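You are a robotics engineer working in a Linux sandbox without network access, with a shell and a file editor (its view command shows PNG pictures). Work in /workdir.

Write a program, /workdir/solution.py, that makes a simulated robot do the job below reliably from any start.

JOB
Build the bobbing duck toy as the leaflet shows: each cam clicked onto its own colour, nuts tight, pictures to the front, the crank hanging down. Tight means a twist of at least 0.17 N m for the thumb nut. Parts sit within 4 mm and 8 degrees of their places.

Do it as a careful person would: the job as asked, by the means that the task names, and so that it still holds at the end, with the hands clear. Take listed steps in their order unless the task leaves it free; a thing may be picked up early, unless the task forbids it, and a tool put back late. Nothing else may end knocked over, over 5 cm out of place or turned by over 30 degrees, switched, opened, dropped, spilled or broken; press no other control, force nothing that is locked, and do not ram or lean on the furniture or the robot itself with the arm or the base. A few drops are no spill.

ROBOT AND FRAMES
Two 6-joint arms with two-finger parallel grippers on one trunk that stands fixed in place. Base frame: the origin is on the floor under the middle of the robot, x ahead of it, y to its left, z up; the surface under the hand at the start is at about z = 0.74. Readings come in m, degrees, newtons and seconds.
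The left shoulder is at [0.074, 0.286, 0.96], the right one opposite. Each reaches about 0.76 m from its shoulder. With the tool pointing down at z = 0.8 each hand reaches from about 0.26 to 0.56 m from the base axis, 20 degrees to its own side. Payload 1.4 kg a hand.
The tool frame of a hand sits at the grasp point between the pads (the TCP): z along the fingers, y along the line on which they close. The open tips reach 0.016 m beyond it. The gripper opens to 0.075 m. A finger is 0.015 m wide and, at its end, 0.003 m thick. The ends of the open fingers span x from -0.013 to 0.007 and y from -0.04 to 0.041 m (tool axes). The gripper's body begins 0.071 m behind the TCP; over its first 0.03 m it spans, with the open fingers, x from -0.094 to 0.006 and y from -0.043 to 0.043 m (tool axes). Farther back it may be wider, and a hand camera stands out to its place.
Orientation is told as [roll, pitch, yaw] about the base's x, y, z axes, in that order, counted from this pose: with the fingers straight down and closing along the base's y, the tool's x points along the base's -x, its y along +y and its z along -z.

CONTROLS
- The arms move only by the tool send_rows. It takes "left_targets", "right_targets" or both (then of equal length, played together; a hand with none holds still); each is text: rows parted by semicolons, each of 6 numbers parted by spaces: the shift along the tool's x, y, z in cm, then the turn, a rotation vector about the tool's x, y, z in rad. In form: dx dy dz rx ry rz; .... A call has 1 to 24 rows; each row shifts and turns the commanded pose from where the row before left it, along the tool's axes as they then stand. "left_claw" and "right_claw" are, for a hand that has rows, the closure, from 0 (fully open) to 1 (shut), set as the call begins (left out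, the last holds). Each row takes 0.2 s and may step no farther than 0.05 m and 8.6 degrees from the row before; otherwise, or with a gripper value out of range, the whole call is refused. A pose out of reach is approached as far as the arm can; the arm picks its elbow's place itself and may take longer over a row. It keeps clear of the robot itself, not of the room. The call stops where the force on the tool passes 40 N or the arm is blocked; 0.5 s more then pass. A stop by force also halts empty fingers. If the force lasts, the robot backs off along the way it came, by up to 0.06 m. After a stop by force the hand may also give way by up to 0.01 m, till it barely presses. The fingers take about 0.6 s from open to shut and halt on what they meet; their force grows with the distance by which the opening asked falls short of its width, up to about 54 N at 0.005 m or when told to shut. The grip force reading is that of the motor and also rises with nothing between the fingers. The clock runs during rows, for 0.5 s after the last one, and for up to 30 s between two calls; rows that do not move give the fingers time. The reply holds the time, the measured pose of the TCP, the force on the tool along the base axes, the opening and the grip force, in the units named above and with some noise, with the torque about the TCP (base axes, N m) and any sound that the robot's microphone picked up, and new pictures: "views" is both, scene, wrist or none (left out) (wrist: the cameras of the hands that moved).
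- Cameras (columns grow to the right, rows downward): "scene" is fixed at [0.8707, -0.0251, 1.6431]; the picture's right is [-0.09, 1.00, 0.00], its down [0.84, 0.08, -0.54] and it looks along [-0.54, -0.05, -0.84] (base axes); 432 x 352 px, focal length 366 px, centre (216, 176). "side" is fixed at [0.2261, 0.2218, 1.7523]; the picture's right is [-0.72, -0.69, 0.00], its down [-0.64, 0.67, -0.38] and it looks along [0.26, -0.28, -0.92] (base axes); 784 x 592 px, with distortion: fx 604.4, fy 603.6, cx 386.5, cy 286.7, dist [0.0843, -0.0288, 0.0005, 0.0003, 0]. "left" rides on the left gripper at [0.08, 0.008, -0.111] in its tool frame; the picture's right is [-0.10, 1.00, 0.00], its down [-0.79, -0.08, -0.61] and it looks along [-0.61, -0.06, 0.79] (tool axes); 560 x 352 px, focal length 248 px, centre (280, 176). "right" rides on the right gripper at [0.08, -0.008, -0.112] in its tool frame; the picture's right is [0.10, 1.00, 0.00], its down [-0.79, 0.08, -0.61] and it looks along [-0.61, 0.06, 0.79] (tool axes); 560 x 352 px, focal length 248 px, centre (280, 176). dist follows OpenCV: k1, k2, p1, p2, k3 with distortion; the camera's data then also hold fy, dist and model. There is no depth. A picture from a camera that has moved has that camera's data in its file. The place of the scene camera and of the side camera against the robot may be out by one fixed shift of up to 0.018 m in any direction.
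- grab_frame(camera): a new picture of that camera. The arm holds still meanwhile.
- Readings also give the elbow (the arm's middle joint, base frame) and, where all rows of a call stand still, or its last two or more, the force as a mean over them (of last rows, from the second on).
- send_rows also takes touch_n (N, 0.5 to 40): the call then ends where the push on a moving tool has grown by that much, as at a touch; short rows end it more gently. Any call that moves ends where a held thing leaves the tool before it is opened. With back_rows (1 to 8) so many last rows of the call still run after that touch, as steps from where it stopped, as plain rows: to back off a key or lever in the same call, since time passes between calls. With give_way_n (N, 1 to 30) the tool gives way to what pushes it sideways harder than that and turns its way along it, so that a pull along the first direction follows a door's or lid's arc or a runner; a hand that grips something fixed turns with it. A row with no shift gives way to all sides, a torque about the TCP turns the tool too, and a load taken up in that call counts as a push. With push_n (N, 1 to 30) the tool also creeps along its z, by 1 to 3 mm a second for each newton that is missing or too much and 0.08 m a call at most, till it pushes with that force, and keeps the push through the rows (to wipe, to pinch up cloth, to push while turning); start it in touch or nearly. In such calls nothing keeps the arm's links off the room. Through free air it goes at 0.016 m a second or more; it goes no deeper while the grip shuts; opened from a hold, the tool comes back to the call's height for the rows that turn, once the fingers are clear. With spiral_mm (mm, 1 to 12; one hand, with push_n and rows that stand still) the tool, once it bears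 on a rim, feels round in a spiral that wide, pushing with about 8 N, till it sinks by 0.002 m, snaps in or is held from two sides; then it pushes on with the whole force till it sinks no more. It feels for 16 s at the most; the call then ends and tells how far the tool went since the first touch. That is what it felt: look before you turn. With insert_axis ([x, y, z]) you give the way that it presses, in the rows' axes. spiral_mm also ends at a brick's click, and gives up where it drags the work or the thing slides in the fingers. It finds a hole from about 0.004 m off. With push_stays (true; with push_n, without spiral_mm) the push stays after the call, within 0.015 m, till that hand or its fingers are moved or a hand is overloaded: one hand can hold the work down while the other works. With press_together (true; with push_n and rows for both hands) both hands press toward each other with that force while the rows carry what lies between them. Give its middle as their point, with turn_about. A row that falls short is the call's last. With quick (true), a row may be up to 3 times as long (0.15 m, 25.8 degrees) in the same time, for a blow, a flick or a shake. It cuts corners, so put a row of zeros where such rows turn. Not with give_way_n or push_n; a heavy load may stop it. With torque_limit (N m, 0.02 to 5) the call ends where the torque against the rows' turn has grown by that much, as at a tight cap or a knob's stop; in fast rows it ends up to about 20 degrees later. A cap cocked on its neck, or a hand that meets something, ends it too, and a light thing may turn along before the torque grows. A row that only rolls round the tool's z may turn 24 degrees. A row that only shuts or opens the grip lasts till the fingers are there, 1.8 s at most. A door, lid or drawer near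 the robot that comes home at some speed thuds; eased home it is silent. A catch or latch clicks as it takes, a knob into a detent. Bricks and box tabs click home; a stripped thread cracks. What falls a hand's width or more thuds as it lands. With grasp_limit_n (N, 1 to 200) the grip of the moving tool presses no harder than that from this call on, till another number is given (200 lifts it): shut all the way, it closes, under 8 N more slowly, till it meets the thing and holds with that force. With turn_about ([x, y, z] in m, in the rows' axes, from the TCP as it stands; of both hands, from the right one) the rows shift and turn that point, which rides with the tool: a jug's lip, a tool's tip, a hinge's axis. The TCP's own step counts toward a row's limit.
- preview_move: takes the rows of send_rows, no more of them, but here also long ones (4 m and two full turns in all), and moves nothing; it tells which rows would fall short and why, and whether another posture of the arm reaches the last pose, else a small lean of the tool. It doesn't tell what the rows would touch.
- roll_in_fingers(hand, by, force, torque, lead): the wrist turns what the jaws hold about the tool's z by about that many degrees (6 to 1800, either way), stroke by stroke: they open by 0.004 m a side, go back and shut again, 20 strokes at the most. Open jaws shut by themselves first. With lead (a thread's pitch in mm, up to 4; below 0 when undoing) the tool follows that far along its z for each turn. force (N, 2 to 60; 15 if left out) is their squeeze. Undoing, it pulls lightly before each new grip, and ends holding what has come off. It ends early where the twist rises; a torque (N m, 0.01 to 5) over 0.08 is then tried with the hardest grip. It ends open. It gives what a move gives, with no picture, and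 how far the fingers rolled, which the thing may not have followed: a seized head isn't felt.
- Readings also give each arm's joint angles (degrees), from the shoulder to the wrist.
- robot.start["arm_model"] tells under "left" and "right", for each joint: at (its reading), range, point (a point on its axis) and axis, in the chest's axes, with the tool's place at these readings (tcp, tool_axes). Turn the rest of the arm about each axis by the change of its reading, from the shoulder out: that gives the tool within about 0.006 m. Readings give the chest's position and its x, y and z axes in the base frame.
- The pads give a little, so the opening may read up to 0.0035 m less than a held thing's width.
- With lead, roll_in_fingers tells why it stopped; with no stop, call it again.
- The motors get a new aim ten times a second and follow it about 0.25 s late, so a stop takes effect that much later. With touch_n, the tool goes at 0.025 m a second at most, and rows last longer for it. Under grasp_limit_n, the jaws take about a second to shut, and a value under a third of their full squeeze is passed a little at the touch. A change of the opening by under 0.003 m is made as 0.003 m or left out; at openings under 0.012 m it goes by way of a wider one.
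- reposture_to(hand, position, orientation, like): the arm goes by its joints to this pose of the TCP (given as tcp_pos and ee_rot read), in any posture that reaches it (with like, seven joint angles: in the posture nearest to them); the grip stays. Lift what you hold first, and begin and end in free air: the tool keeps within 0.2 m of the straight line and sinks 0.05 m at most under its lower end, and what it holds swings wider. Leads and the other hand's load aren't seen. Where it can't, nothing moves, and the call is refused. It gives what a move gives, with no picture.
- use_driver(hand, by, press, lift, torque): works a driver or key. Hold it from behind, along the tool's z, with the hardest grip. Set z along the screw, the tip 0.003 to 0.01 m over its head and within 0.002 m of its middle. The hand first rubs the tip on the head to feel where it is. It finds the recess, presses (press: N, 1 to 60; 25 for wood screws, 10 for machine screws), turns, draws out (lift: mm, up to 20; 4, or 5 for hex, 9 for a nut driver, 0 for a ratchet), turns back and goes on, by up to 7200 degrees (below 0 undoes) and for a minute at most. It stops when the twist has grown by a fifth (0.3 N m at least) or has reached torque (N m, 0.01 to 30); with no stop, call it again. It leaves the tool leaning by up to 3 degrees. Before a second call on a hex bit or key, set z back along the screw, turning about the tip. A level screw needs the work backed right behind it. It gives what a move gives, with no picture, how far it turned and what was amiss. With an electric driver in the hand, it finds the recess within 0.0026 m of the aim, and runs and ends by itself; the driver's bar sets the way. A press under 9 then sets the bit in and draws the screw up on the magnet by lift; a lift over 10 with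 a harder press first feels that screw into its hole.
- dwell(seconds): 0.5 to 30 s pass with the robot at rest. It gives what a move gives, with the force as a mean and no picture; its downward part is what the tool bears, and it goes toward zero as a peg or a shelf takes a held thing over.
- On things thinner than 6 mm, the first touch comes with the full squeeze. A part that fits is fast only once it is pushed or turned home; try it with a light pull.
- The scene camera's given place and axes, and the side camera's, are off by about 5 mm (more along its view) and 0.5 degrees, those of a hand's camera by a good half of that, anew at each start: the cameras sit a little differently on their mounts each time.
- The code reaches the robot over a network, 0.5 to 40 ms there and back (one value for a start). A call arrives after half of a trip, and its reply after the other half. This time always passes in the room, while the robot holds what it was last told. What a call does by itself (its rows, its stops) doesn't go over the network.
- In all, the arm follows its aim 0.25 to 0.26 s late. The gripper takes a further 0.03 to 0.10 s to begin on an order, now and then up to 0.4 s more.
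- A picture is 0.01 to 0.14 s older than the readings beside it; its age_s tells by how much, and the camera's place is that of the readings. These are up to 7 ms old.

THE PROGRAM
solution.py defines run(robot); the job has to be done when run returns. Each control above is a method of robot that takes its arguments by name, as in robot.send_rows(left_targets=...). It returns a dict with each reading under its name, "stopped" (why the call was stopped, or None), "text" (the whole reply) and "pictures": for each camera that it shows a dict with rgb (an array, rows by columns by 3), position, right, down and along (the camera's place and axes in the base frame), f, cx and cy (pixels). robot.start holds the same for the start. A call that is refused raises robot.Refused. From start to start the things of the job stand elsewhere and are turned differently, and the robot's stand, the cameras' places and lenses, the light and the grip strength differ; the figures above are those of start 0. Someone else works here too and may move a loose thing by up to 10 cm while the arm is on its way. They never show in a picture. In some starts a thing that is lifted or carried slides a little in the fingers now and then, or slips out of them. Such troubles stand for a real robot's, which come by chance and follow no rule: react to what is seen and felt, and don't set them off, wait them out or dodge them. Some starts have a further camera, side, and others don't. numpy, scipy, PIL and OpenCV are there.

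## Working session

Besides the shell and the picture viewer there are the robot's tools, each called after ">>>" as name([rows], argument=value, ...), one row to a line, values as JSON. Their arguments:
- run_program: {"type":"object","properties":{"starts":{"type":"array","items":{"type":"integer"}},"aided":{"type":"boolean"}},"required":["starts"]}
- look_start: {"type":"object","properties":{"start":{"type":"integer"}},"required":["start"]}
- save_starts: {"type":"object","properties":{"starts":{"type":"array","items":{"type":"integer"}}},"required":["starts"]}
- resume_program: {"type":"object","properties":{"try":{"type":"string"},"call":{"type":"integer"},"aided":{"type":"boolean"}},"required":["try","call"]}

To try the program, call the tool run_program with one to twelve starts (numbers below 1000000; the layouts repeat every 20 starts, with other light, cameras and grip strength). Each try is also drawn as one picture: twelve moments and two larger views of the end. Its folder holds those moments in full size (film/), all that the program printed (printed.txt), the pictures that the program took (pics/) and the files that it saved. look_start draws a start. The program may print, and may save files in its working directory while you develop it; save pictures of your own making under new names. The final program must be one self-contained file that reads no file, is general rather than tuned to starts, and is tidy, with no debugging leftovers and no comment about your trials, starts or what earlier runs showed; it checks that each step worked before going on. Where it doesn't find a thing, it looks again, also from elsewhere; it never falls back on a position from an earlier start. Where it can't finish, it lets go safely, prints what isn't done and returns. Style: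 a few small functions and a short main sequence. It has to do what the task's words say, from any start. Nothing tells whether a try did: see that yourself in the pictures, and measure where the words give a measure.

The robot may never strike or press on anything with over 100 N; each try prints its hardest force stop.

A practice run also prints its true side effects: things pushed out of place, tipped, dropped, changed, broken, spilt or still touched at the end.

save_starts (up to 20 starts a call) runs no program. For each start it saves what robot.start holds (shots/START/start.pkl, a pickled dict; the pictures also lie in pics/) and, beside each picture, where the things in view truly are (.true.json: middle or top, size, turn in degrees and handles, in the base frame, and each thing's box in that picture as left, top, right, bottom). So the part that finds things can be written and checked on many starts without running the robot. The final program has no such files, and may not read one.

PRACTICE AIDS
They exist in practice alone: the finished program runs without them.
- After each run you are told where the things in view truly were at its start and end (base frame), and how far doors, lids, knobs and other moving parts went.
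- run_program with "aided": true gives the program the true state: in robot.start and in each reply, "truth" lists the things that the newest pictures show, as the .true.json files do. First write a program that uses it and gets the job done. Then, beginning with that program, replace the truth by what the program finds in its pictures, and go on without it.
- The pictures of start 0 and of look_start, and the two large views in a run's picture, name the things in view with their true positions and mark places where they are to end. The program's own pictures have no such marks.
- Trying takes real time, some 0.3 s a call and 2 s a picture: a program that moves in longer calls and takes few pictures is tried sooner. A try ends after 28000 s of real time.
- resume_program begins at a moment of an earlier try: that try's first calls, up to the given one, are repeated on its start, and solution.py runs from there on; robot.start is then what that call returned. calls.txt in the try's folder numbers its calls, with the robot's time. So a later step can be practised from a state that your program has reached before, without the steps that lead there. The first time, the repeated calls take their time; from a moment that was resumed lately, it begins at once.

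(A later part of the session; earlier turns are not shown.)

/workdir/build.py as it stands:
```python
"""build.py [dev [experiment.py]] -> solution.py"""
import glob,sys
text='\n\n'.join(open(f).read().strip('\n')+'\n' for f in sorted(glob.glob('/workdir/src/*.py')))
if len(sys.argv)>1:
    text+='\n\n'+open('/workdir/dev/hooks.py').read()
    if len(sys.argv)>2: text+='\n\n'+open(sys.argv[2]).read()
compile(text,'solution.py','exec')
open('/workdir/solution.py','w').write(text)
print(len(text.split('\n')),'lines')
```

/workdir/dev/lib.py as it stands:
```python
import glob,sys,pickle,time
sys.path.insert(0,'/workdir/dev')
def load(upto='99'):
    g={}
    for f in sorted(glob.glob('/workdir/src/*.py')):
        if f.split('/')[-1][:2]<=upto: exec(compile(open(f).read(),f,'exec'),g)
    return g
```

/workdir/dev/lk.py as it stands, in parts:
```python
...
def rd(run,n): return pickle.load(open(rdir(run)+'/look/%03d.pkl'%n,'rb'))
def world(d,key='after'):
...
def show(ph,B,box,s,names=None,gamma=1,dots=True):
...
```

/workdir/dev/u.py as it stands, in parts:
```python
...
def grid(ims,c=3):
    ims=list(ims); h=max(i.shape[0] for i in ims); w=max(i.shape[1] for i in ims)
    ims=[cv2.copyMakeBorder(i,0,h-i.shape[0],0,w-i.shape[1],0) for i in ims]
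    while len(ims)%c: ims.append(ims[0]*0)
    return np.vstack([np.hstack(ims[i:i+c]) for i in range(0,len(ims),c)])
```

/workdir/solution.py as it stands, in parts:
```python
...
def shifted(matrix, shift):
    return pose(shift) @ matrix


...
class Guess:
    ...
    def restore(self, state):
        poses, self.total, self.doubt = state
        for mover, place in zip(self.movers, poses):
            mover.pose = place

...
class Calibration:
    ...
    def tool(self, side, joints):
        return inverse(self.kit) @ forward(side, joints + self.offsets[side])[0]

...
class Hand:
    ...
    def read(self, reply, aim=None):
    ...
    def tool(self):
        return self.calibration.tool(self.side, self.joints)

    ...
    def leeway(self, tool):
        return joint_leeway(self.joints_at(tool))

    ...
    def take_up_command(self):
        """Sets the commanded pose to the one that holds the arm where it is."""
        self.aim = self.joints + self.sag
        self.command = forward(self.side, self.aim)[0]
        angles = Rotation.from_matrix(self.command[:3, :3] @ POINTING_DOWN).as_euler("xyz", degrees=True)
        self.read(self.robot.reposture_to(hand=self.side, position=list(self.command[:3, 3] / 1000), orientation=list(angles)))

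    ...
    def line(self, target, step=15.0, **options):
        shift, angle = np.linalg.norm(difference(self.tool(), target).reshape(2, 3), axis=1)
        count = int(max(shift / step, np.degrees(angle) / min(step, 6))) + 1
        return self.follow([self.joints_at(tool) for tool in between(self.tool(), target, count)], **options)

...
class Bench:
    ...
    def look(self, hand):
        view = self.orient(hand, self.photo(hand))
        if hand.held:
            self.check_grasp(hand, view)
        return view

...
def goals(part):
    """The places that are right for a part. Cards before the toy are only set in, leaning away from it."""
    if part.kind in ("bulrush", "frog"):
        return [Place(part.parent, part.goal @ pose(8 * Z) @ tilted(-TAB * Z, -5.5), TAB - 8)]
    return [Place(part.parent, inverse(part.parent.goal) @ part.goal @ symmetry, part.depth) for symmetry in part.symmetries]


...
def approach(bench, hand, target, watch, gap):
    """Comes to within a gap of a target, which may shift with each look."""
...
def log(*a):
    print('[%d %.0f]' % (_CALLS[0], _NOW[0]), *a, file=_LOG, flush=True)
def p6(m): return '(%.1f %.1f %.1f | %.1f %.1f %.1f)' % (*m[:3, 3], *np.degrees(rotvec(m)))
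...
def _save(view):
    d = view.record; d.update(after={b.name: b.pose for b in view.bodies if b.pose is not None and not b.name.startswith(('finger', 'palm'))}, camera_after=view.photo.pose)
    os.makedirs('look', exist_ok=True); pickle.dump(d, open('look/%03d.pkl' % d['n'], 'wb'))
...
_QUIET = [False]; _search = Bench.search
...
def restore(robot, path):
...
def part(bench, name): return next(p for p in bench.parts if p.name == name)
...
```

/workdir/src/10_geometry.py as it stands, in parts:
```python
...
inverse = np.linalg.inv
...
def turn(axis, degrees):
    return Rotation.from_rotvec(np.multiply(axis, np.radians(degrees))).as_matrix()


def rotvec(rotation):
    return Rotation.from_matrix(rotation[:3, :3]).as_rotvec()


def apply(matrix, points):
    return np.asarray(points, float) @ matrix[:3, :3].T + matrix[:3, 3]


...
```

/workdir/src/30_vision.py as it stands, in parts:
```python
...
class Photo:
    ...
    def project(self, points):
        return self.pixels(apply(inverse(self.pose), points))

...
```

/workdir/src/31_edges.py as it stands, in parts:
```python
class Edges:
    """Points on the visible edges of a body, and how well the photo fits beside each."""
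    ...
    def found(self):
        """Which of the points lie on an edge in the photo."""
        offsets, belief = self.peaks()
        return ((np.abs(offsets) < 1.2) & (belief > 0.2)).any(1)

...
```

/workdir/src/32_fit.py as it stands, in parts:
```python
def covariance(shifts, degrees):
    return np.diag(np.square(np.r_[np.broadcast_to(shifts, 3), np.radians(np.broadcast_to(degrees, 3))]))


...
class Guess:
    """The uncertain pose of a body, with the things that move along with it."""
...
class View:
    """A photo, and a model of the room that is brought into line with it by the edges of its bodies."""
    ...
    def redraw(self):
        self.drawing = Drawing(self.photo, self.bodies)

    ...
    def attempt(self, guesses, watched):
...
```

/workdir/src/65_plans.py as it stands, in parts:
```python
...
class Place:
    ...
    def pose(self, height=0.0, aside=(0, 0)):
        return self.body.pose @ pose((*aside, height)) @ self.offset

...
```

```bash
cd /workdir; cut -c1-220 runs/026_start0/log.txt | grep -v "^\[[0-9 ]*\] $"
```

```text
[109 198] LOOK 27 r (-1.5 -2.9 -2.7 | -1.2 -0.0 -0.0) 1.00/383 0.98/121 0.99/186 base(0.3 0.7 0.0 | 0.0 0.0 -0.0) 
[109 198]    fit red cam ok 0.90/66 (0.1 0.0 0.3 | -0.2 0.0 0.0) s1
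[109 198]    fit crank shaft ok 0.88/131 (-0.2 -0.6 -0.0 | 0.0 1.3 0.0) s1
[112 202] LOOK 28 r (0.3 -0.4 0.3 | -0.1 -0.1 -0.0) 0.99/409 0.96/109 0.98/213  
[112 202]    fit red cam ok 0.90/66 (0.1 0.0 0.2 | -0.2 0.0 0.0) s1
[112 202]    fit crank shaft ok 0.86/133 (-0.1 -0.0 -0.0 | 0.0 1.1 0.0) s0
[117 206] slide_in [0 0] from (0.3 0.6 16.5 | -0.0 -0.0 -0.1)
[120 210]    press 3 () (0.9 1.2 8.2 | 0.3 -0.3 -0.2) -> (1.2 1.7 8.4 | 0.5 -0.4 -0.2) [1.9, 0.3, 6.5]
[120 210] slide_in -> False (1.2 1.7 8.4 | 0.5 -0.4 -0.2)
[122 213] LOOK 29 r (-0.1 -0.3 -0.3 | -0.1 0.1 -0.1) 1.00/412 0.97/108 1.00/215  
[122 213]    fit red cam ok 0.90/66 (0.1 0.0 0.2 | -0.2 0.0 0.0) s1
[122 213]    fit crank shaft ok 0.82/145 (0.8 0.4 -0.0 | -0.0 -9.7 0.1) s3
[124 215] slide_in [0 0] from (0.4 -0.3 15.1 | -0.1 0.0 -0.0)
[127 219]    press 3 () (0.0 0.2 8.3 | -0.1 0.1 -0.2) -> (0.3 0.5 8.1 | -0.1 0.1 -0.2) [-4.1, -2.3, 5.5]
[127 219] slide_in -> False (0.3 0.5 8.1 | -0.1 0.1 -0.2)
[129 222] LOOK 30 r (-0.2 0.1 -0.4 | -0.0 0.1 0.1) 0.99/378 0.95/110 0.99/199  
[129 222]    fit red cam ok 0.85/68 (0.0 0.0 0.2 | -0.2 -0.0 -0.0) s1
[129 222]    fit crank shaft ok 0.84/149 (0.7 -0.2 0.1 | -0.0 -11.9 0.1) s3
[130 223] slide_in [0. 1.] from (-0.1 0.5 16.4 | -0.0 -0.1 0.1)
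[133 228]    press 3 () (0.8 2.1 10.0 | 0.2 -0.1 0.1) -> (1.1 2.4 10.1 | 0.2 -0.1 0.1) [-3.0, -1.7, 6.7]
[133 228] slide_in -> False (1.1 2.4 10.1 | 0.2 -0.1 0.1)
[135 229] LOOK 31 r (0.0 0.3 -0.4 | -0.0 0.1 0.2) 0.99/371 0.93/107 1.00/218  
[135 229]    fit red cam ok 0.89/67 (-0.0 0.0 0.2 | -0.2 -0.0 -0.0) s1
[135 229]    fit crank shaft ok 0.87/155 (0.4 0.3 0.1 | 0.0 -1.2 -0.0) s1
[136 231] slide_in [-0. -1.] from (-0.9 -1.1 15.8 | 0.0 0.3 -0.0)
[139 235]    press 3 () (0.3 -1.3 9.6 | 0.0 0.1 -0.1) -> (0.5 -1.0 9.7 | 0.1 0.2 -0.1) [-3.1, -1.3, 6.6]
[139 235] slide_in -> False (0.5 -1.0 9.7 | 0.1 0.2 -0.1)
[141 237] LOOK 32 r (0.1 -0.0 0.0 | 0.0 0.0 0.1) 0.99/369 0.93/101 0.97/211  
[141 237]    fit red cam ok 0.88/68 (-0.0 -0.0 0.2 | -0.2 -0.0 -0.1) s1
[141 237]    fit crank shaft ok 0.87/161 (0.0 0.0 0.0 | -0.0 -3.9 -0.0) s1
[142 238] slide_in [1. 0.] from (1.0 -0.1 16.0 | -0.1 0.1 -0.2)
[145 243]    press 3 () (1.2 2.1 6.3 | 0.2 0.3 0.1) -> (1.6 2.6 6.4 | 0.3 0.3 0.1) [-4.2, -1.4, 6.3]
[146 244]    press 8 ((0, 0, 0),) (1.6 2.6 6.4 | 0.3 0.3 0.1) -> (1.8 2.8 6.3 | 0.3 0.3 0.1) [-5.6, -1.6, 10.2]
[147 245]    press 14 ((0, 0, 0),) (1.8 2.8 6.3 | 0.3 0.3 0.1) -> (2.3 2.9 5.9 | 0.4 0.2 0.1) [-9.3, -1.9, 16.0]
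[148 246]    press 20 ((0, 0, 0),) (2.3 2.9 5.9 | 0.4 0.2 0.1) -> (2.9 3.5 5.8 | 0.5 0.1 -0.0) [-10.0, -1.4, 20.3]
[149 247]    press 26 ((0, 0, 0),) (2.9 3.5 5.8 | 0.5 0.1 -0.0) -> (3.3 4.0 3.2 | 0.4 0.1 0.0) [-11.5, -0.9, 24.6]
[150 248]    press 32 ((0, 0, 0),) (3.3 4.0 3.2 | 0.4 0.1 0.0) -> (1.5 3.5 -1.8 | 0.2 0.2 0.1) [-11.7, 0.6, 27.0]
[150 248] slide_in -> True (1.5 3.5 -1.8 | 0.2 0.2 0.1)
[151 250]    press 8 () (1.5 3.5 -1.8 | 0.2 0.2 0.1) -> (4.2 3.7 1.9 | 0.4 -0.1 -0.1) [-5.3, -2.1, 8.3]
[152 251]    press 14 () (4.2 3.7 1.9 | 0.4 -0.1 -0.1) -> (4.4 3.6 1.8 | 0.4 -0.2 -0.1) [-6.4, -0.1, 12.8]
[153 252]    press 20 () (4.4 3.6 1.8 | 0.4 -0.2 -0.1) -> (5.0 3.7 1.5 | 0.5 -0.3 -0.2) [-7.6, 0.7, 17.7]
[154 253]    press 26 () (5.0 3.7 1.5 | 0.5 -0.3 -0.2) -> (5.2 4.0 1.4 | 0.5 -0.3 -0.2) [-10.2, 0.7, 23.6]
[155 254]    press 32 () (5.2 4.0 1.4 | 0.5 -0.3 -0.2) -> (2.7 3.5 -4.2 | 0.5 -0.2 -0.1) [-12.2, 0.2, 27.2]
[155 254] ight_finger_force: 53.7
right_joint angles: [44.7, 29.8, 0.0, 112.6, 6.4, 93.2, -50.4]
right_elbow: [0.167, -0.194, 1.1892]
right joints allow a turn about the tool's z of: [180.0, -60.0]
chest position: [-0.0006, 0.0001, 0.9601]
chest axes: [[1.0, 0.0, 0.0006], [0.0, 1.0, 0.0], [-0.0006, 0.0, 1.0]]
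[159 260] LOOK 33 r (-0.8 0.2 0.1 | -0.0 0.1 0.1) 1.00/411 0.99/126 0.94/232 base(3.2 0.7 0.0 | 0.0 0.0 -0.2) 
[159 260]    fit red cam NO 0.18/62 (0.0 0.0 0.0 | 0.0 0.0 0.0) s0
[159 260] DONE red cam (2.4 3.0 1.4 | 1.0 -0.5 -0.1)
[159 260] CHECKPOINT done red cam call 159
[159 260] take green cam right w44 lean 0 leeway 18
[162 266] LOOK 34 r (2.4 0.7 1.6 | 0.6 -0.6 -0.5) 0.95/687 1.00/97 0.87/54  
[162 266]    fit green cam ok 0.92/70 (-0.1 0.2 0.0 | -0.0 0.0 -0.0) s0
[165 270] LOOK 35 r (-0.0 -0.4 -0.1 | 0.1 -0.0 -0.1) 0.96/630 1.00/121 0.74/47  
[165 270]    fit green cam ok 0.86/88 (-0.1 0.0 0.0 | -0.0 0.0 -0.0) s0
[168 275] take -> width 42.6/42.6 grasp off (0.1 0.0 0.1 | 0.0 -0.1 0.0)
[168 275] CHECKPOINT held green cam call 168
[170 279] LOOK 36 r (-1.5 -0.5 -2.2 | -0.7 0.1 0.2) 0.95/410 0.64/69 0.96/224 base(0.5 0.5 0.0 | -0.0 0.0 -0.3) 
[170 279]    fit green cam ok 0.70/76 (-0.2 0.9 0.7 | -0.3 -0.1 -0.0) s4
[170 279]    fit crank shaft ok 0.84/175 (0.1 1.2 0.0 | -0.1 -14.2 0.1) s3
[172 282] LOOK 37 r (1.7 -0.9 -0.4 | -0.1 -0.1 -0.0) 0.96/358 0.65/31 0.96/300  
[172 282]    fit green cam ok 0.82/74 (-0.4 0.9 0.7 | -0.3 -0.1 -0.1) s4
[172 282]    fit crank shaft ok 0.72/157 (0.1 0.1 0.1 | 0.1 12.7 -0.1) s3
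[173 284] slide_in [0 0] from (0.7 0.5 21.3 | 0.0 -0.1 0.1)
[176 288]    press 3 () (0.2 -0.0 9.3 | -0.3 -0.1 0.2) -> (0.2 -0.0 9.3 | -0.4 0.0 0.3) [-4.3, -2.7, 6.2]
[177 289]    press 8 ((0, 0, 0),) (0.2 -0.0 9.3 | -0.4 0.0 0.3) -> (0.2 0.1 9.0 | -0.5 0.1 0.4) [-6.2, -0.4, 10.5]
[178 290]    press 14 ((0, 0, 0),) (0.2 0.1 9.0 | -0.5 0.1 0.4) -> (-0.0 0.4 8.7 | -0.4 0.2 0.5) [-8.8, -2.3, 15.4]
[179 292]    press 20 ((0, 0, 0),) (-0.0 0.4 8.7 | -0.4 0.2 0.5) -> (-0.3 0.5 7.5 | -0.4 0.1 0.5) [-11.0, 0.6, 20.7]
[180 293] STOPPED send_rows stopped in row 3 (right hand): the held thing left the tool; the commanded pose is now the measured one
[181 294]    press 26 ((0, 0, 0),) (-0.3 0.5 7.5 | -0.4 0.1 0.5) -> (-9.5 -1.9 -18.8 | -0.4 1.1 -0.1) [-1.5, -0.4, 0.1]
[181 294] slide_in -> True (-9.5 -1.9 -18.8 | -0.4 1.1 -0.1)
[182 295]    press 8 () (-9.5 -1.9 -18.8 | -0.4 1.1 -0.1) -> (-10.0 -0.9 -20.5 | -0.0 1.0 -0.3) [-4.1, -0.8, 6.1]
[183 296]    press 14 () (-10.0 -0.9 -20.5 | -0.0 1.0 -0.3) -> (-10.3 -1.0 -20.6 | 0.0 1.1 -0.4) [-5.1, 1.5, 11.2]
[184 297]    press 20 () (-10.3 -1.0 -20.6 | 0.0 1.1 -0.4) -> (-10.3 -1.1 -20.8 | -0.0 1.1 -0.4) [-7.8, 0.4, 15.7]
[185 299]    press 26 () (-10.3 -1.1 -20.8 | -0.0 1.1 -0.4) -> (-10.1 -1.2 -20.9 | -0.1 1.0 -0.4) [-9.7, -0.2, 22.1]
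[186 300]    press 32 () (-10.1 -1.2 -20.9 | -0.1 1.0 -0.4) -> (-10.2 -1.4 -21.0 | -0.1 1.0 -0.4) [-12.7, -0.5, 28.3]
[186 300] r_force: 54.1
right_joint angles: [46.1, 37.8, 0.0, 105.0, 18.7, 108.9, -46.4]
right_elbow: [0.186, -0.1692, 1.1688]
right joints allow a turn about the tool's z of: [170.0, -70.0]
chest position: [-0.0007, 0.0001, 0.9599]
chest axes: [[1.0, 0.0, 0.0007], [0.0, 1.0, -0.0001], [-0.0007, 0.0001, 1.0]]
[190 305] LOOK 38 r (-2.0 0.6 -0.0 | -0.0 0.2 0.0) 0.97/436 0.60/70 0.92/258 base(4.9 0.7 0.0 | 0.0 0.0 -2.4) 
[190 305]    fit green cam NO 0.04/48 (0.0 0.0 0.0 | 0.0 0.0 0.0) s0
[190 305] DONE green cam (-13.6 -1.1 -18.1 | 1.0 0.7 1.7)
[190 305] CHECKPOINT done green cam call 190
[190 305] take blue cam right w38 lean 0 leeway 19
[193 312] LOOK 39 r (2.0 0.8 2.9 | 0.5 -0.6 -0.3) 0.95/777 1.00/113 0.69/39 base(-0.1 -0.5 -0.0 | 0.0 0.0 0.1) 
[193 312]    fit blue cam ok 0.90/63 (-0.2 0.2 0.0 | -0.0 -0.0 -0.4) s0
[195 315] LOOK 40 r (0.1 -0.5 -0.1 | 0.1 -0.1 -0.0) 0.95/739 1.00/126 0.53/15 base(-0.1 -1.1 -0.0 | 0.0 0.0 -0.2) 
[195 315]    fit blue cam ok 0.80/79 (-0.1 0.0 0.0 | -0.0 0.0 0.2) s0
[201 322] take -> width 36.5/36.5 grasp off (-0.1 0.0 -1.2 | 0.0 0.1 0.0)
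[201 322] CHECKPOINT held blue cam call 201
[203 326] LOOK 41 r (-0.7 -1.9 -1.3 | -0.7 0.0 0.0) 0.95/374 0.90/49 0.92/279 base(0.3 1.5 0.0 | -0.0 0.0 0.0) 
[203 326]    fit blue cam ok 0.70/75 (0.1 -0.1 0.0 | -0.2 0.0 -0.0) s1
[203 326]    fit crank shaft ok 0.91/138 (-0.3 -2.2 -0.1 | 0.0 0.2 -0.0) s3
[205 329] LOOK 42 r (0.1 0.3 -0.0 | -0.0 -0.0 0.1) 0.96/362 0.82/57 0.97/268  
[205 329]    fit blue cam ok 0.75/74 (0.1 -0.1 -0.0 | -0.2 0.0 -0.0) s1
[205 329]    fit crank shaft ok 0.86/166 (0.0 -0.0 0.0 | -0.0 -0.9 -0.0) s0
[207 331] slide_in [0 0] from (-0.1 -0.5 28.6 | -0.1 0.2 0.0)
[210 335]    press 3 () (1.6 -0.0 19.0 | -0.3 -0.5 0.5) -> (0.5 2.1 9.6 | 0.1 -0.5 0.5) [-2.9, -0.2, 1.7]
[211 336]    press 8 ((0, 0, 0),) (0.5 2.1 9.6 | 0.1 -0.5 0.5) -> (0.1 3.4 -1.9 | 0.7 -0.6 0.1) [-3.1, -1.6, 3.6]
[211 336] slide_in -> True (0.1 3.4 -1.9 | 0.7 -0.6 0.1)
[212 337]    press 8 () (0.1 3.4 -1.9 | 0.7 -0.6 0.1) -> (1.0 3.6 -2.4 | 0.9 -0.8 -0.1) [-3.0, -0.9, 4.7]
[213 339]    press 14 () (1.0 3.6 -2.4 | 0.9 -0.8 -0.1) -> (1.6 4.0 -3.3 | 1.0 -0.9 -0.2) [-6.6, -0.7, 10.7]
[214 340] SOUND ['heard: snap']
[214 340]    press 20 () (1.6 4.0 -3.3 | 1.0 -0.9 -0.2) -> (1.8 3.8 -4.6 | 1.1 -1.0 -0.3) [-7.1, 0.9, 14.4]
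[215 341]    press 26 () (1.8 3.8 -4.6 | 1.1 -1.0 -0.3) -> (2.1 3.7 -4.8 | 1.1 -1.2 -0.2) [-9.4, 0.6, 22.4]
[216 342]    press 32 () (2.1 3.7 -4.8 | 1.1 -1.2 -0.2) -> (13.1 5.1 -11.2 | 2.2 -3.4 -0.8) [-8.6, -1.2, 22.2]
[216 342] er_force: 54.3
right_joint angles: [40.7, 32.0, 0.0, 113.3, 10.4, 109.7, -50.6]
right_elbow: [0.181, -0.1959, 1.1838]
right joints allow a turn about the tool's z of: [170.0, -60.0]
chest position: [-0.0004, -0.0001, 0.96]
chest axes: [[1.0, 0.0, 0.0005], [0.0, 1.0, -0.0001], [-0.0005, 0.0001, 1.0]]
[220 348] LOOK 43 r (-0.4 0.2 -0.2 | -0.1 0.1 0.1) 0.94/455 0.82/98 0.90/297 base(15.5 0.7 0.2 | -0.0 0.0 0.3) 
[220 348]    fit blue cam NO 0.33/49 (0.0 0.0 0.0 | 0.0 0.0 0.0) s0
[220 348] DONE blue cam (-0.1 2.5 -3.5 | 1.7 -3.5 -1.0)
[220 348] CHECKPOINT done blue cam call 220
[220 348] take pond deck right w58 lean 0 leeway 23
[223 354] LOOK 44 r (0.7 -1.0 -1.0 | -0.3 -0.1 -0.3) 0.97/273 0.67/45 0.82/254  
[223 354]    fit pond deck ok 0.91/437 (-0.2 0.0 0.1 | 0.1 0.0 0.0) s1
[226 357] LOOK 45 r (0.1 0.0 -0.1 | -0.1 -0.1 -0.0) 0.94/237 1.00/32 0.77/271  
[226 357]    fit pond deck ok 0.91/473 (-0.0 0.0 0.1 | -0.1 0.0 -0.0) s1
[232 364] take -> width 57.4/57.4 grasp off (0.9 0.0 1.1 | 0.0 0.1 0.0)
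[232 364] CHECKPOINT held pond deck call 232
[234 368] LOOK 46 r (-1.4 1.4 1.0 | 0.2 0.1 -0.1) 0.99/562 0.71/24 0.00/0  
[234 368]    fit pond deck ok 0.90/438 (0.3 -0.1 0.1 | -0.3 -0.0 0.1) s2
[237 371] LOOK 47 r (-0.3 0.3 0.1 | -0.0 -0.0 0.1) 1.00/573 0.38/21 0.00/0  
[237 371]    fit pond deck ok 0.92/445 (0.3 -0.2 0.2 | -0.6 0.0 0.1) s3
[239 373] slide_in [0 0] from (0.8 0.2 25.9 | 0.1 -0.2 -0.1)
[242 378]    press 4 ((0, 0, 0),) (-0.8 0.2 -0.3 | -0.2 0.0 0.1) -> (-0.8 0.3 -0.4 | -0.1 0.0 0.1) [3.7, 3.1, 5.7]
[242 378] slide_in -> True (-0.8 0.3 -0.4 | -0.1 0.0 0.1)
[246 383] LOOK 48 r (0.5 -0.6 -0.4 | -0.1 -0.0 -0.1) 0.99/611 0.74/70 0.98/100 base(0.7 -0.5 0.0 | 0.0 0.0 0.0) 
[246 383]    fit pond deck ok 0.92/426 (0.9 -0.5 0.0 | 0.0 0.0 -0.1) s2
[246 383] DONE pond deck (-0.8 0.1 -0.1 | -0.2 0.1 0.0)
[246 383] CHECKPOINT done pond deck call 246
[246 383] END real 353 cpu 12
```

View /workdir/runs/026_start0/film.png

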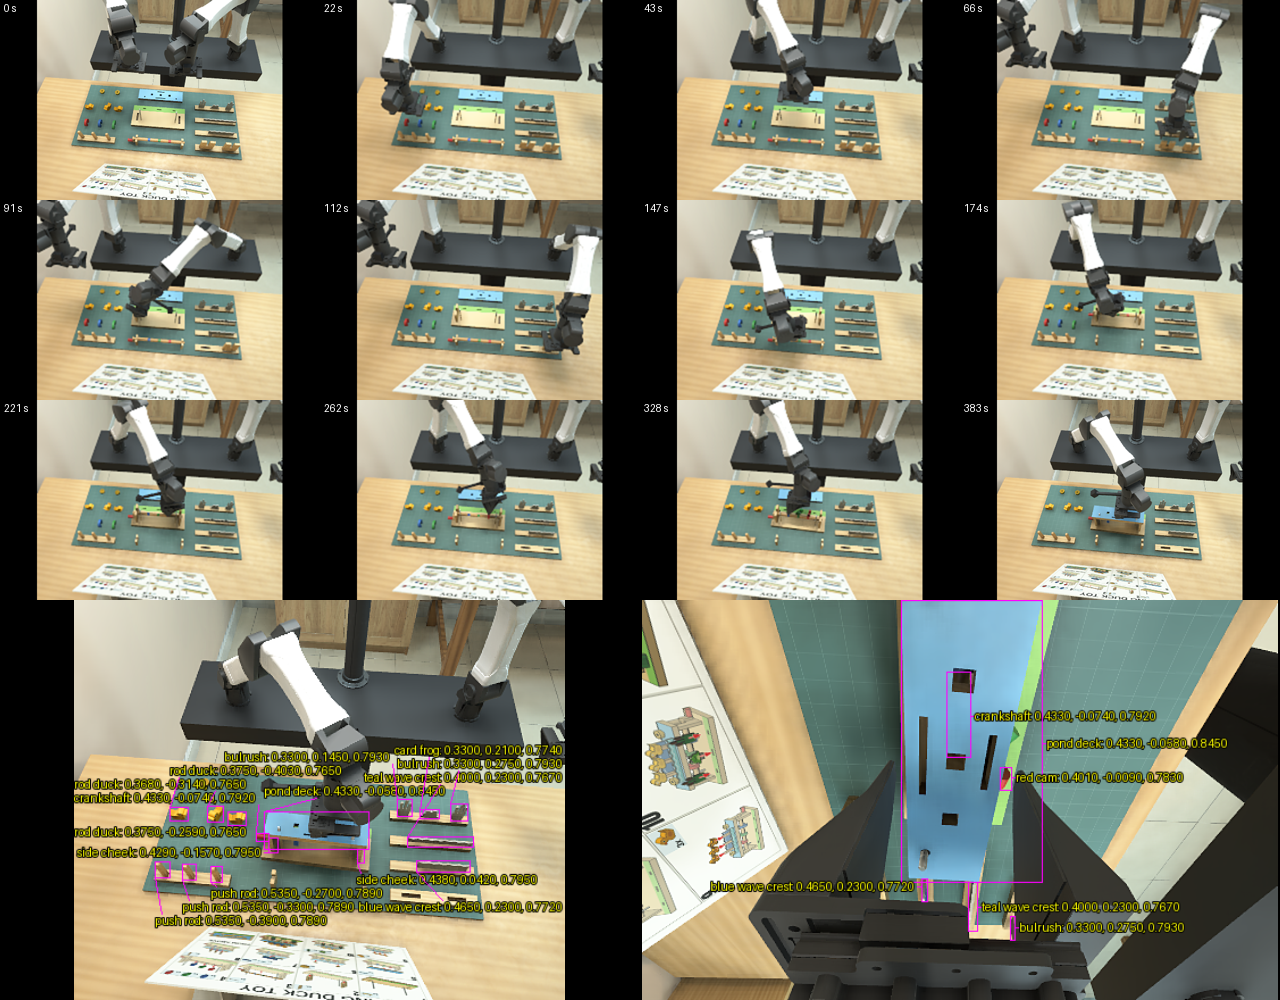

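```bash
cd /workdir/dev; python3 - <<'E'
from lk import *
ims=[]
for n in (28,29,30,32):
    d=rd(26,n); ph,B=world(d)
    print(n, np.degrees(rotvec(B['crank shaft'].pose)))
    ims.append(show(ph,B,(200,0,380,250),2,['crank shaft','red cam'],dots=True))
cv2.imwrite('/workdir/tmp/a.png',grid(ims,4))
E
```

```text
28 [-0.09  1.94 -0.08]
29 [-0.09 -7.73 -0.01]
30 [ -0.09 -19.66   0.03]
32 [ -0.1  -24.75  -0.04]
```

View /workdir/tmp/a.png

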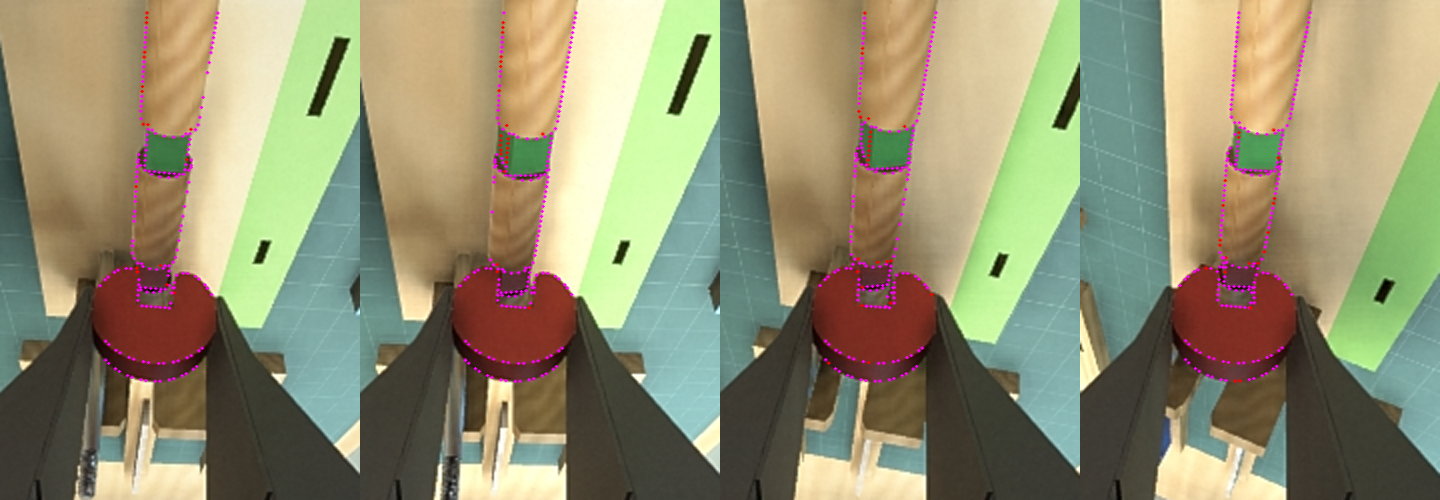

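```bash
cd /workdir/dev; cat > t8.py <<'E'
from lk import *
import time
def scan(ph,B,angles):
    shaft=B['crank shaft']; base=B['base']; out=[]
    view=View(ph,list(B.values())); p0=shaft.pose
    for a in angles:
        shaft.pose=base.pose@pose((0,(inverse(base.pose)@p0)[1,3],54),turn(Y,a))
        g=Guess(shaft,covariance((0.4,0.8,0.1),(0.05,5,0.2)))
        s=view.attempt([g],[shaft]); f=view.found[shaft]
        out.append('%d>%.1f %.2f/%d'%(a,np.degrees(rotvec(inverse(base.pose)@shaft.pose))[1],s,len(f)))
    return out
for n in (27,28,29,30,31,32,36,37,41,42):
    d=rd(26,n); ph,B=world(d); t=time.time()
    print(n,scan(ph,B,range(-36,37,12)),'%.1f'%(time.time()-t))
E
python3 t8.py
python3 - <<'E'
import sys; sys.path.insert(0,'/workdir/dev')
from lk import *
ims=[]
for r,n,nm in ((25,26,'red cam'),(26,35,'green cam'),(26,40,'blue cam'),(25,29,'red cam')):
    d=rd(r,n); ph,B=world(d)
    c=ph.project(apply(B[nm].pose,[[0,0,-6]]))[0].astype(int)
    if n==29: c=c+(0,-8)
    ims.append(show(ph,B,(c[0]-30,c[1]-30,c[0]+30,c[1]+25),6,dots=False,gamma=0.7))
cv2.imwrite('/workdir/tmp/a.png',grid(ims,4))
E
```

```text
27 ['-36>-32.6 0.73/146', '-24>-18.6 0.77/131', '-12>-5.3 0.88/152', '0>1.2 0.87/130', '12>3.7 0.89/136', '24>22.5 0.76/147', '36>34.4 0.71/140'] 0.5
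28 ['-36>-31.9 0.69/152', '-24>-23.1 0.75/166', '-12>-3.3 0.85/155', '0>1.5 0.85/131', '12>5.6 0.87/136', '24>23.5 0.76/147', '36>34.5 0.73/168'] 0.5
29 ['-36>-27.0 0.81/151', '-24>-20.4 0.88/167', '-12>-17.9 0.86/144', '0>-10.1 0.82/141', '12>18.0 0.69/129', '24>26.0 0.75/146', '36>32.7 0.78/170'] 0.6
30 ['-36>-28.4 0.90/169', '-24>-25.8 0.88/131', '-12>-22.0 0.85/148', '0>6.3 0.79/165', '12>14.1 0.74/152', '24>20.5 0.76/173', '36>32.4 0.79/154'] 0.6
31 ['-36>-27.9 0.84/146', '-24>-23.3 0.89/164', '-12>-17.5 0.88/158', '0>0.5 0.78/166', '12>10.0 0.74/164', '24>20.9 0.71/144', '36>36.9 0.72/155'] 0.6
32 ['-36>-31.4 0.87/144', '-24>-27.9 0.87/163', '-12>-14.8 0.83/135', '0>-1.6 0.79/132', '12>8.3 0.74/167', '24>19.5 0.75/149', '36>36.8 0.72/143'] 0.6
36 ['-36>-43.3 0.90/144', '-24>-37.5 0.85/172', '-12>1.0 0.84/175', '0>5.2 0.82/163', '12>10.8 0.83/164', '24>26.7 0.88/180', '36>35.1 0.87/173'] 0.5
37 ['-36>-25.1 0.72/189', '-24>-17.0 0.78/180', '-12>-13.6 0.75/165', '0>-5.7 0.78/201', '12>18.1 0.75/186', '24>29.2 0.83/195', '36>31.8 0.86/171'] 0.6
41 ['-36>-26.8 0.88/153', '-24>-26.0 0.90/133', '-12>-9.1 0.85/161', '0>-7.1 0.84/152', '12>9.2 0.74/164', '24>25.8 0.67/195', '36>33.8 0.67/188'] 0.8
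42 ['-36>-27.6 0.87/163', '-24>-26.4 0.84/157', '-12>-12.3 0.79/186', '0>-4.8 0.74/189', '12>10.1 0.65/194', '24>24.2 0.60/213', '36>33.0 0.62/217'] 0.8
```

View /workdir/tmp/a.png

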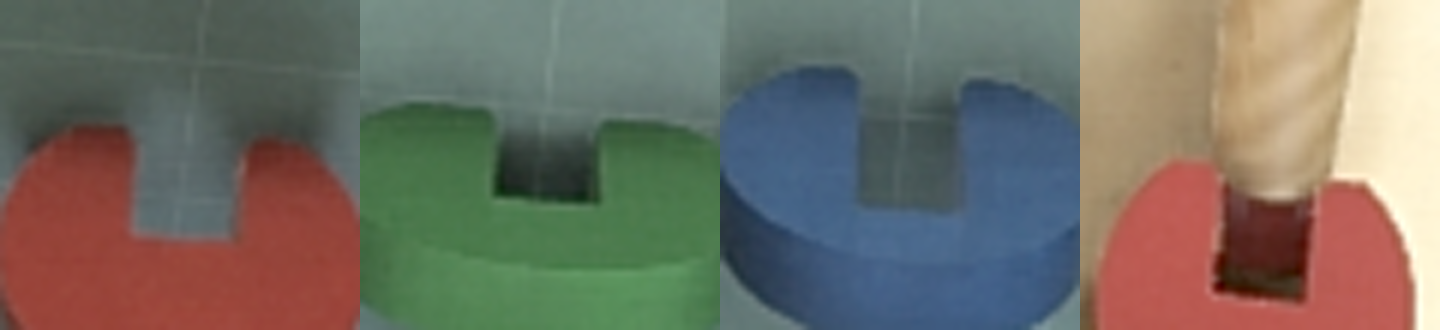

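```bash
cd /workdir/dev; cat > t8.py <<'E'
from lk import *
import time
def scan(ph,B,angles):
    shaft=B['crank shaft']; base=B['base']; out=[]
    view=View(ph,list(B.values())); 
    view.attempt([Guess(shaft,covariance((0.4,0.8,0.1),(0.05,5,0.2)))],[shaft]); p0=shaft.pose
    a0=np.degrees(rotvec(inverse(base.pose)@p0))[1]
    for a in angles:
        shaft.pose=p0@pose(rotation=turn(Y,a-a0)); view.redraw()
        e=Edges(view.drawing,shaft,1,1.5)
        loc=apply(inverse(shaft.pose),e.points)
        m=(np.abs(np.abs(loc[:,0])-5)<.05)&(np.abs(np.abs(loc[:,2])-5)<.05)
        r=e.response[m][:,2]
        out.append((r/(r+15)).sum()-0.3*m.sum())
    return np.array(out)
A=np.arange(-45,46,3); print(A)
for n in (27,28,29,30,31,32,36,37,41,42):
    d=rd(26,n); ph,B=world(d); t=time.time()
    s=scan(ph,B,A); print(n,A[s.argmax()],np.round(s).astype(int),'%.1f'%(time.time()-t))
E
python3 t8.py
```

```text
[-45 -42 -39 -36 -33 -30 -27 -24 -21 -18 -15 -12  -9  -6  -3   0   3   6   9  12  15  18  21  24  27  30  33  36  39  42  45]
27 0 [-1 -1 -5 -5 -4 -3 -3 -2 -1  0  2  3  5  7  8  9  9  7  6  3  0 -1 -2 -3 -3 -4 -5 -5 -5 -1 -1] 0.8
28 3 [ 0  0 -5 -6 -5 -5 -5 -4 -3 -2  1  2  4  7  7  8  9  7  4  1  1  0 -1 -2 -3 -4 -4 -5 -5  0  0] 0.8
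29 -18 [11 11  6  6  7  7 10 12 14 17 13 11  9  7  3 -1 -3 -3 -4 -3 -2  1  4  6  6  6  6  5  6 10 11] 0.8
30 -27 [ 6  7  3  5  7 10 12 11  8  6  4  1 -2 -3 -3 -3 -3 -1  2  4  4  4  4  3  2  2  3  1  1  6  6] 0.7
31 -24 [ 1  1 -2  1  4  7  9  9  6  6  6  3  1  0  1  1  2  1  0 -2 -3 -4 -5 -6 -5 -5 -6 -5 -5  0  1] 0.8
32 -30 [ 2  4  3  6  8  9  8  6  4  3  4  3  2  3  3  3  2  1  0 -2 -3 -4 -5 -6 -6 -6 -6 -5 -5  1  2] 0.7
36 42 [17 16  9  7  3 -1 -5 -6 -5 -5 -4 -1  2  4  6  9 11 12 12 12 12 11 14 15 15 12 15 15 13 17 17] 0.8
37 27 [ 8  2 -3 -2  1  4  7  9 10 11 12 13 13 13 10  7  7  8  6  6  5  7 11 15 18 15 15 13 10 12  8] 0.8
41 -27 [ 1  2  3  4  6  6  7  7  6  6  5  5  5  4  3  2  1  0 -1 -1 -2 -1 -2 -2 -2 -2 -2 -2 -2  1  1] 0.9
42 -30 [ 2  2  1  2  4  7  6  6  6  4  2  2  1  0 -1 -2 -2 -2 -2 -3 -3 -2 -2 -3 -3 -4 -3 -3 -3  1  2] 0.8
```

```bash
cd /workdir; cat > exp/e11.py <<'E'
def crank(b,view):
    shaft=part(b,'crank shaft'); _QUIET[0]=True
    view.attempt([Guess(shaft,covariance((0.4,0.8,0.1),(0.05,3,0.2)))],[shaft]); p0=shaft.pose
    a0=np.degrees(rotvec(inverse(b.base.pose)@p0))[1]; A=np.arange(-39,40,3); out=[]
    for a in A:
        shaft.pose=p0@pose(rotation=turn(Y,a-a0)); view.redraw()
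        e=Edges(view.drawing,shaft,1,1.5); loc=apply(inverse(shaft.pose),e.points)
        m=(np.abs(np.abs(loc[:,0])-5)<.05)&(np.abs(np.abs(loc[:,2])-5)<.05); r=e.response[m][:,2]
        out.append((r/(r+15)).sum()-0.3*m.sum())
    out=np.array(out); w=np.exp((out-out.max())/1.5); k=out.argmax(); w[np.abs(A-A[k])>7]=0; a=(A*w).sum()/w.sum()
    shaft.pose=p0@pose(rotation=turn(Y,a-a0)); view.redraw()
    view.attempt([Guess(shaft,covariance((0.4,0.8,0.1),(0.05,0.3,0.2)))],[shaft]); _save(view)
    log('   shaft',p6(inverse(b.base.pose)@shaft.pose)); return a
def experiment(robot):
    b=restore(robot,'/workdir/runs/025_start0/ck/107.pkl'); L,R=b.hands; h=R; p=h.held; shaft=p.parent
    place=max(goals(p),key=lambda pl: h.leeway(pl.pose()@h.grasp))
    def at(height,tilt,bias): return shaft.pose@pose(rotation=turn(Y,tilt))@pose((bias,0,height))@place.offset
    def rel(tilt): return p6(inverse(place.offset)@pose(rotation=turn(Y,-tilt))@inverse(shaft.pose)@p.pose)
    def hei(tilt): return (pose(rotation=turn(Y,-tilt))@inverse(shaft.pose)@p.pose)[2,3]
    approach(b,h,lambda: at(17,0,0)@h.grasp,lambda v: crank(b,v),1)
    tip=inverse(h.grasp)[:3,3]; a=0
    for size,bias in ((12,1.5),(0,0),(12,1.5),(0,0.8),(8,1.3),(16,1.7),(0,0),(12,1.5),(0,0.8),(12,2.2),(12,0.8),(8,1.3)):
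        s=1 if a<=0 else -1; tilt=s*size; x=-s*bias
        h.line(at(17,tilt,x)@h.grasp,4); a=crank(b,b.look(h))
        for k in range(6):
            h.line(at(17.5,tilt,x)@h.grasp,4) if k else None
            h.line(at(15.5,tilt,x)@h.grasp,1)
            e=(inverse(at(15.5,tilt,x))@p.pose)[:3,3]
            if abs(e[1])<0.35 and abs(e[0])<0.5: break
        log('TRIAL tilt',tilt,'bias',x,'tries',k+1,'from',rel(tilt))
        way=-(shaft.pose@pose(rotation=turn(Y,tilt)))[:3,2]; axis=h.tool()[:3,:3].T@way
        r=robot.send_rows(right_targets='0 0 0 0 0 0;'*3+'0 0 0 0 0 0',push_n=2,insert_axis=[float(v) for v in axis]); h.read(r)
        log('   creep',rel(tilt),r['right_ft_force'],r['text'].split('\n')[0][:200]); h.take_up_command()
        if hei(tilt)>3:
            aa=crank(b,b.look(h)); log('   stuck',rel(0))
        else:
            z=hei(tilt); shaft.pose=b.base.pose@pose((inverse(b.base.pose)@shaft.pose)[:3,3]); h.line(at(max(z,0)+1,0,0)@h.grasp,2); log('   zeroed',rel(0))
        h.line(shifted(h.tool(),p.pose[:3,2]*(18-hei(0))),2); a=crank(b,b.look(h))
E
python3 build.py dev exp/e11.py && python3 -c "import runpy; runpy.run_path('solution.py')"
```

```text
1756 lines
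```

>>> resume_program(try="025_start0", call=107)

```text
start 0: the program ran to its end; ended at 418 s after 171 calls; force stops 0; side effects: cam red is still touched; picture: runs/027_start0/film.png
truly, at the start (base frame, m): side cheek middle [0.534, 0.26, 0.792], turned -90.0 degrees; side cheek middle [0.534, 0.16, 0.792], turned -90.0 degrees; crankshaft middle [0.529, -0.061, 0.778], turned -90.0 degrees; pond deck middle [0.274, -0.06, 0.757], turned -90.0 degrees; push rod middle [0.534, -0.27, 0.789], turned -90.0 degrees; rod duck middle [0.374, -0.259, 0.765], turned -90.0 degrees; push rod middle [0.534, -0.33, 0.789], turned -90.0 degrees; rod duck middle [0.368, -0.314, 0.765], turned 160.0 degrees; push rod middle [0.534, -0.39, 0.789], turned -90.0 degrees; rod duck middle [0.374, -0.403, 0.765], turned -90.0 degrees; teal wave crest middle [0.399, 0.23, 0.767], turned -90.0 degrees; blue wave crest middle [0.464, 0.23, 0.772], turned -90.0 degrees; bulrush middle [0.329, 0.275, 0.793], turned -90.0 degrees; bulrush middle [0.329, 0.145, 0.793], turned -90.0 degrees; card frog middle [0.329, 0.21, 0.774], turned -90.0 degrees; red cam middle [0.459, -0.395, 0.765], turned -90.0 degrees
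truly, at the end (base frame, m): side cheek middle [0.408, 0.04, 0.795], turned -180.0 degrees; side cheek middle [0.409, -0.16, 0.795], turned -179.0 degrees; crankshaft middle [0.409, -0.076, 0.792], turned -90.0 degrees; pond deck middle [0.274, -0.06, 0.757], turned -90.0 degrees; push rod middle [0.534, -0.27, 0.789], turned -90.0 degrees; rod duck middle [0.374, -0.259, 0.765], turned -90.0 degrees; push rod middle [0.534, -0.33, 0.789], turned -90.0 degrees; rod duck middle [0.368, -0.314, 0.765], turned 160.0 degrees; push rod middle [0.534, -0.39, 0.789], turned -90.0 degrees; rod duck middle [0.374, -0.403, 0.765], turned -90.0 degrees; teal wave crest middle [0.399, 0.23, 0.767], turned -90.0 degrees; blue wave crest middle [0.464, 0.23, 0.772], turned -90.0 degrees; bulrush middle [0.329, 0.275, 0.793], turned -90.0 degrees; bulrush middle [0.329, 0.145, 0.793], turned -90.0 degrees; card frog middle [0.329, 0.21, 0.774], turned -90.0 degrees; red cam middle [0.41, -0.017, 0.827], turned -89.0 degrees
```

```bash
cd /workdir; cut -c1-260 runs/027_start0/log.txt | grep -v "LOOK\|fit "
```

```text
[109 198]    shaft (-1.1 -0.5 53.7 | -0.1 3.5 -0.1)
[112 202]    shaft (-1.1 -0.6 53.7 | -0.1 2.1 -0.1)
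[114 205]    shaft (-1.1 -0.5 53.7 | -0.1 -0.9 -0.0)
[115 208] TRIAL tilt 12 bias -1.5 tries 1 from (-1.7 -0.1 13.4 | -0.2 0.4 -0.1)
[116 209]    creep (-0.3 0.7 10.9 | 0.3 -0.3 -0.1) [4.7, 1.6, 2.8] time: 208.9
[118 210]    shaft (-1.1 -0.4 53.7 | -0.1 0.6 -0.1)
[118 210]    stuck (2.1 -0.6 10.9 | 0.2 10.1 -0.2)
[120 214]    shaft (-1.2 -0.5 53.7 | -0.1 -1.2 -0.0)
[122 217]    shaft (-1.2 -0.3 53.7 | -0.1 3.1 -0.0)
[129 225] TRIAL tilt 0 bias 0 tries 4 from (0.4 0.3 16.0 | -0.0 0.0 -0.1)
[130 226]    creep (1.1 1.3 11.1 | 0.3 -0.5 -0.0) [1.4, 0.1, 1.3] time: 225.9
[132 227]    shaft (-0.9 -0.4 53.7 | -0.1 -13.2 -0.1)
[132 227]    stuck (3.6 1.1 10.7 | 0.2 15.9 -0.0)
[134 231]    shaft (-0.8 -0.4 53.7 | -0.1 -14.0 -0.2)
[136 234]    shaft (-0.3 -0.5 53.8 | -0.1 0.5 -0.2)
[141 242] TRIAL tilt 12 bias -1.5 tries 3 from (-1.0 -0.3 15.1 | -0.2 -0.1 0.1)
[142 243]    creep (-1.7 -0.9 7.9 | 0.0 0.1 0.1) [4.4, 3.0, 4.4] time: 243.3
[144 245]    shaft (-1.0 -0.6 53.8 | -0.1 -10.4 -0.1)
[144 245]    stuck (2.5 0.2 8.6 | 0.2 23.0 -0.1)
[146 248]    shaft (-0.3 -0.6 53.9 | -0.1 -1.0 -0.0)
[148 252]    shaft (-1.1 -0.9 53.9 | -0.1 -0.1 -0.0)
[159 264] TRIAL tilt 0 bias -0.8 tries 6 from (-0.5 0.1 15.7 | -0.0 -0.1 -0.1)
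[160 265]    creep (1.6 1.8 11.9 | 0.5 -0.7 -0.1) [0.0, 0.0, 2.1] time: 265.2
[162 267]    shaft (-1.0 -0.9 53.9 | -0.1 -4.9 -0.1)
[162 267]    stuck (2.6 2.0 12.5 | 0.6 4.0 0.0)
[164 270]    shaft (-0.6 -0.9 53.9 | -0.1 0.7 -0.0)
[166 273]    shaft (-0.6 -0.9 53.9 | -0.1 0.9 -0.1)
[171 280] TRIAL tilt -8 bias 1.3 tries 3 from (1.4 -0.2 16.1 | -0.0 -0.0 0.1)
[172 281]    creep (7.6 3.1 15.3 | 0.9 -1.2 -0.3) [-1.8, -0.9, 1.1] time: 281.3
[174 283]    shaft (-0.5 -0.9 53.9 | -0.1 0.9 -0.2)
[174 283]    stuck (4.5 3.6 16.6 | 0.9 -9.2 0.0)
[176 285]    shaft (-0.5 -0.9 53.9 | -0.1 0.1 -0.2)
[178 288]    shaft (-0.6 -0.9 53.9 | -0.1 2.3 -0.1)
[189 301] TRIAL tilt -16 bias 1.7 tries 6 from (0.9 -0.9 14.7 | -0.2 0.2 0.0)
[190 303]    creep (0.7 0.1 9.6 | -0.2 0.2 0.0) [-3.3, -2.3, 2.8] time: 302.6
[192 304]    shaft (-0.1 -0.6 53.9 | -0.2 0.9 -0.1)
[192 304]    stuck (-2.5 0.0 10.4 | -0.2 -14.5 0.1)
[194 307]    shaft (-0.1 -0.5 53.9 | -0.2 0.0 -0.2)
[196 311]    shaft (-0.1 -0.4 53.9 | -0.2 -0.3 -0.1)
[201 317] TRIAL tilt 0 bias 0 tries 3 from (-0.1 -0.1 15.7 | -0.1 0.1 -0.0)
[202 319]    creep (0.8 0.6 10.0 | 0.2 -0.3 -0.1) [0.0, -0.7, 2.3] time: 318.6
[204 320]    shaft (0.1 -0.6 53.9 | -0.2 1.5 -0.2)
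[204 320]    stuck (-0.1 0.4 9.1 | 0.2 -2.1 0.1)
[206 324]    shaft (-0.3 -0.7 53.8 | -0.2 0.2 -0.1)
[208 327]    shaft (-0.3 -0.7 53.8 | -0.2 -1.5 -0.2)
[213 334] TRIAL tilt -12 bias 1.5 tries 3 from (1.3 0.1 15.5 | 0.0 0.0 -0.0)
[214 335]    creep (1.4 1.8 7.3 | 0.1 -0.0 -0.0) [-1.3, -1.8, 2.3] time: 334.8
[216 336]    shaft (0.3 -0.2 53.9 | -0.2 1.3 -0.3)
[216 336]    stuck (-1.3 1.7 7.9 | 0.2 -14.8 0.0)
[218 340]    shaft (0.2 -0.0 53.9 | -0.2 -0.6 -0.3)
[220 343]    shaft (0.2 -0.1 53.9 | -0.2 0.8 -0.3)
[221 346] TRIAL tilt 0 bias -0.8 tries 1 from (-1.1 -0.3 14.3 | -0.1 -0.1 0.0)
[222 347]    creep (0.3 0.7 7.3 | -0.0 -0.2 0.0) [-0.4, 0.5, 0.9] time: 346.8
[224 348]    shaft (0.4 -0.1 53.8 | -0.2 1.9 -0.3)
[224 348]    stuck (0.0 0.5 7.1 | 0.0 -1.3 -0.0)
[226 352]    shaft (0.1 -0.8 53.9 | -0.2 0.8 -0.2)
[228 356]    shaft (-0.1 -0.7 53.8 | -0.2 -1.2 -0.3)
[239 368] TRIAL tilt -12 bias 2.2 tries 6 from (1.5 -0.2 14.6 | -0.2 0.1 -0.0)
[240 369]    creep (0.8 1.6 7.0 | 0.2 -0.0 0.3) [-1.0, -0.7, 2.4] time: 369.4
[242 371]    shaft (0.4 -0.6 53.9 | -0.2 -1.6 -0.0)
[242 371]    stuck (-1.0 1.7 7.8 | 0.2 -11.7 0.1)
[244 375]    shaft (0.2 -0.6 53.9 | -0.2 -1.0 -0.1)
[246 378]    shaft (0.2 -0.5 53.8 | -0.2 -1.9 -0.0)
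[255 390] TRIAL tilt 12 bias -0.8 tries 5 from (-0.5 0.2 14.6 | -0.1 0.1 0.1)
[256 391]    creep (-0.7 -0.4 10.9 | 0.0 -0.1 -0.0) [4.1, 2.1, 1.8] time: 391.2
[258 393]    shaft (-0.4 -0.4 53.8 | -0.2 -2.9 0.1)
[258 393]    stuck (2.7 -1.1 10.6 | -0.0 12.9 -0.3)
[260 396]    shaft (-0.6 -0.5 53.8 | -0.2 -1.4 0.2)
[262 398]    shaft (-0.6 -0.5 53.8 | -0.2 -1.8 0.3)
[273 412] TRIAL tilt 8 bias -1.3 tries 6 from (-0.6 0.4 16.8 | 0.1 -0.1 0.1)
[274 413]    creep (0.2 0.5 9.1 | 0.3 -0.4 -0.0) [0.2, 0.1, 2.2] time: 413.2
[276 415]    shaft (-0.4 -0.5 53.8 | -0.2 1.8 0.2)
[276 415]    stuck (0.7 1.0 10.0 | 0.4 3.8 0.2)
[278 418]    shaft (-0.5 -0.6 53.8 | -0.2 -2.7 0.3)
[278 418] END real 375 cpu 39
```

```bash
cd /workdir/dev; grep LOOK ../runs/027_start0/log.txt | cut -c1-22 | head -14 | tr '\n' ' '; python3 - <<'E'
from lk import *
ims=[]
for n in (32,33,34,35,36,37):
    d=rd(27,n); ph,B=world(d)
    ims.append(show(ph,B,(240,40,330,210),2.6,dots=False))
cv2.imwrite('/workdir/tmp/a.png',grid(ims,6))
E
```

```text
[109 198] LOOK 27 r (- [112 202] LOOK 28 r (0 [114 205] LOOK 29 r (- [118 210] LOOK 30 r (0 [120 214] LOOK 31 r (- [122 217] LOOK 32 r (0 [132 227] LOOK 33 r (- [134 231] LOOK 34 r (- [136 234] LOOK 35 r (- [144 245] LOOK 36 r (0 [146 248] LOOK 37 r (- [148 252] LOOK 38 r (- [162 267] LOOK 39 r (0 [164 270] LOOK 40 r (0 
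```

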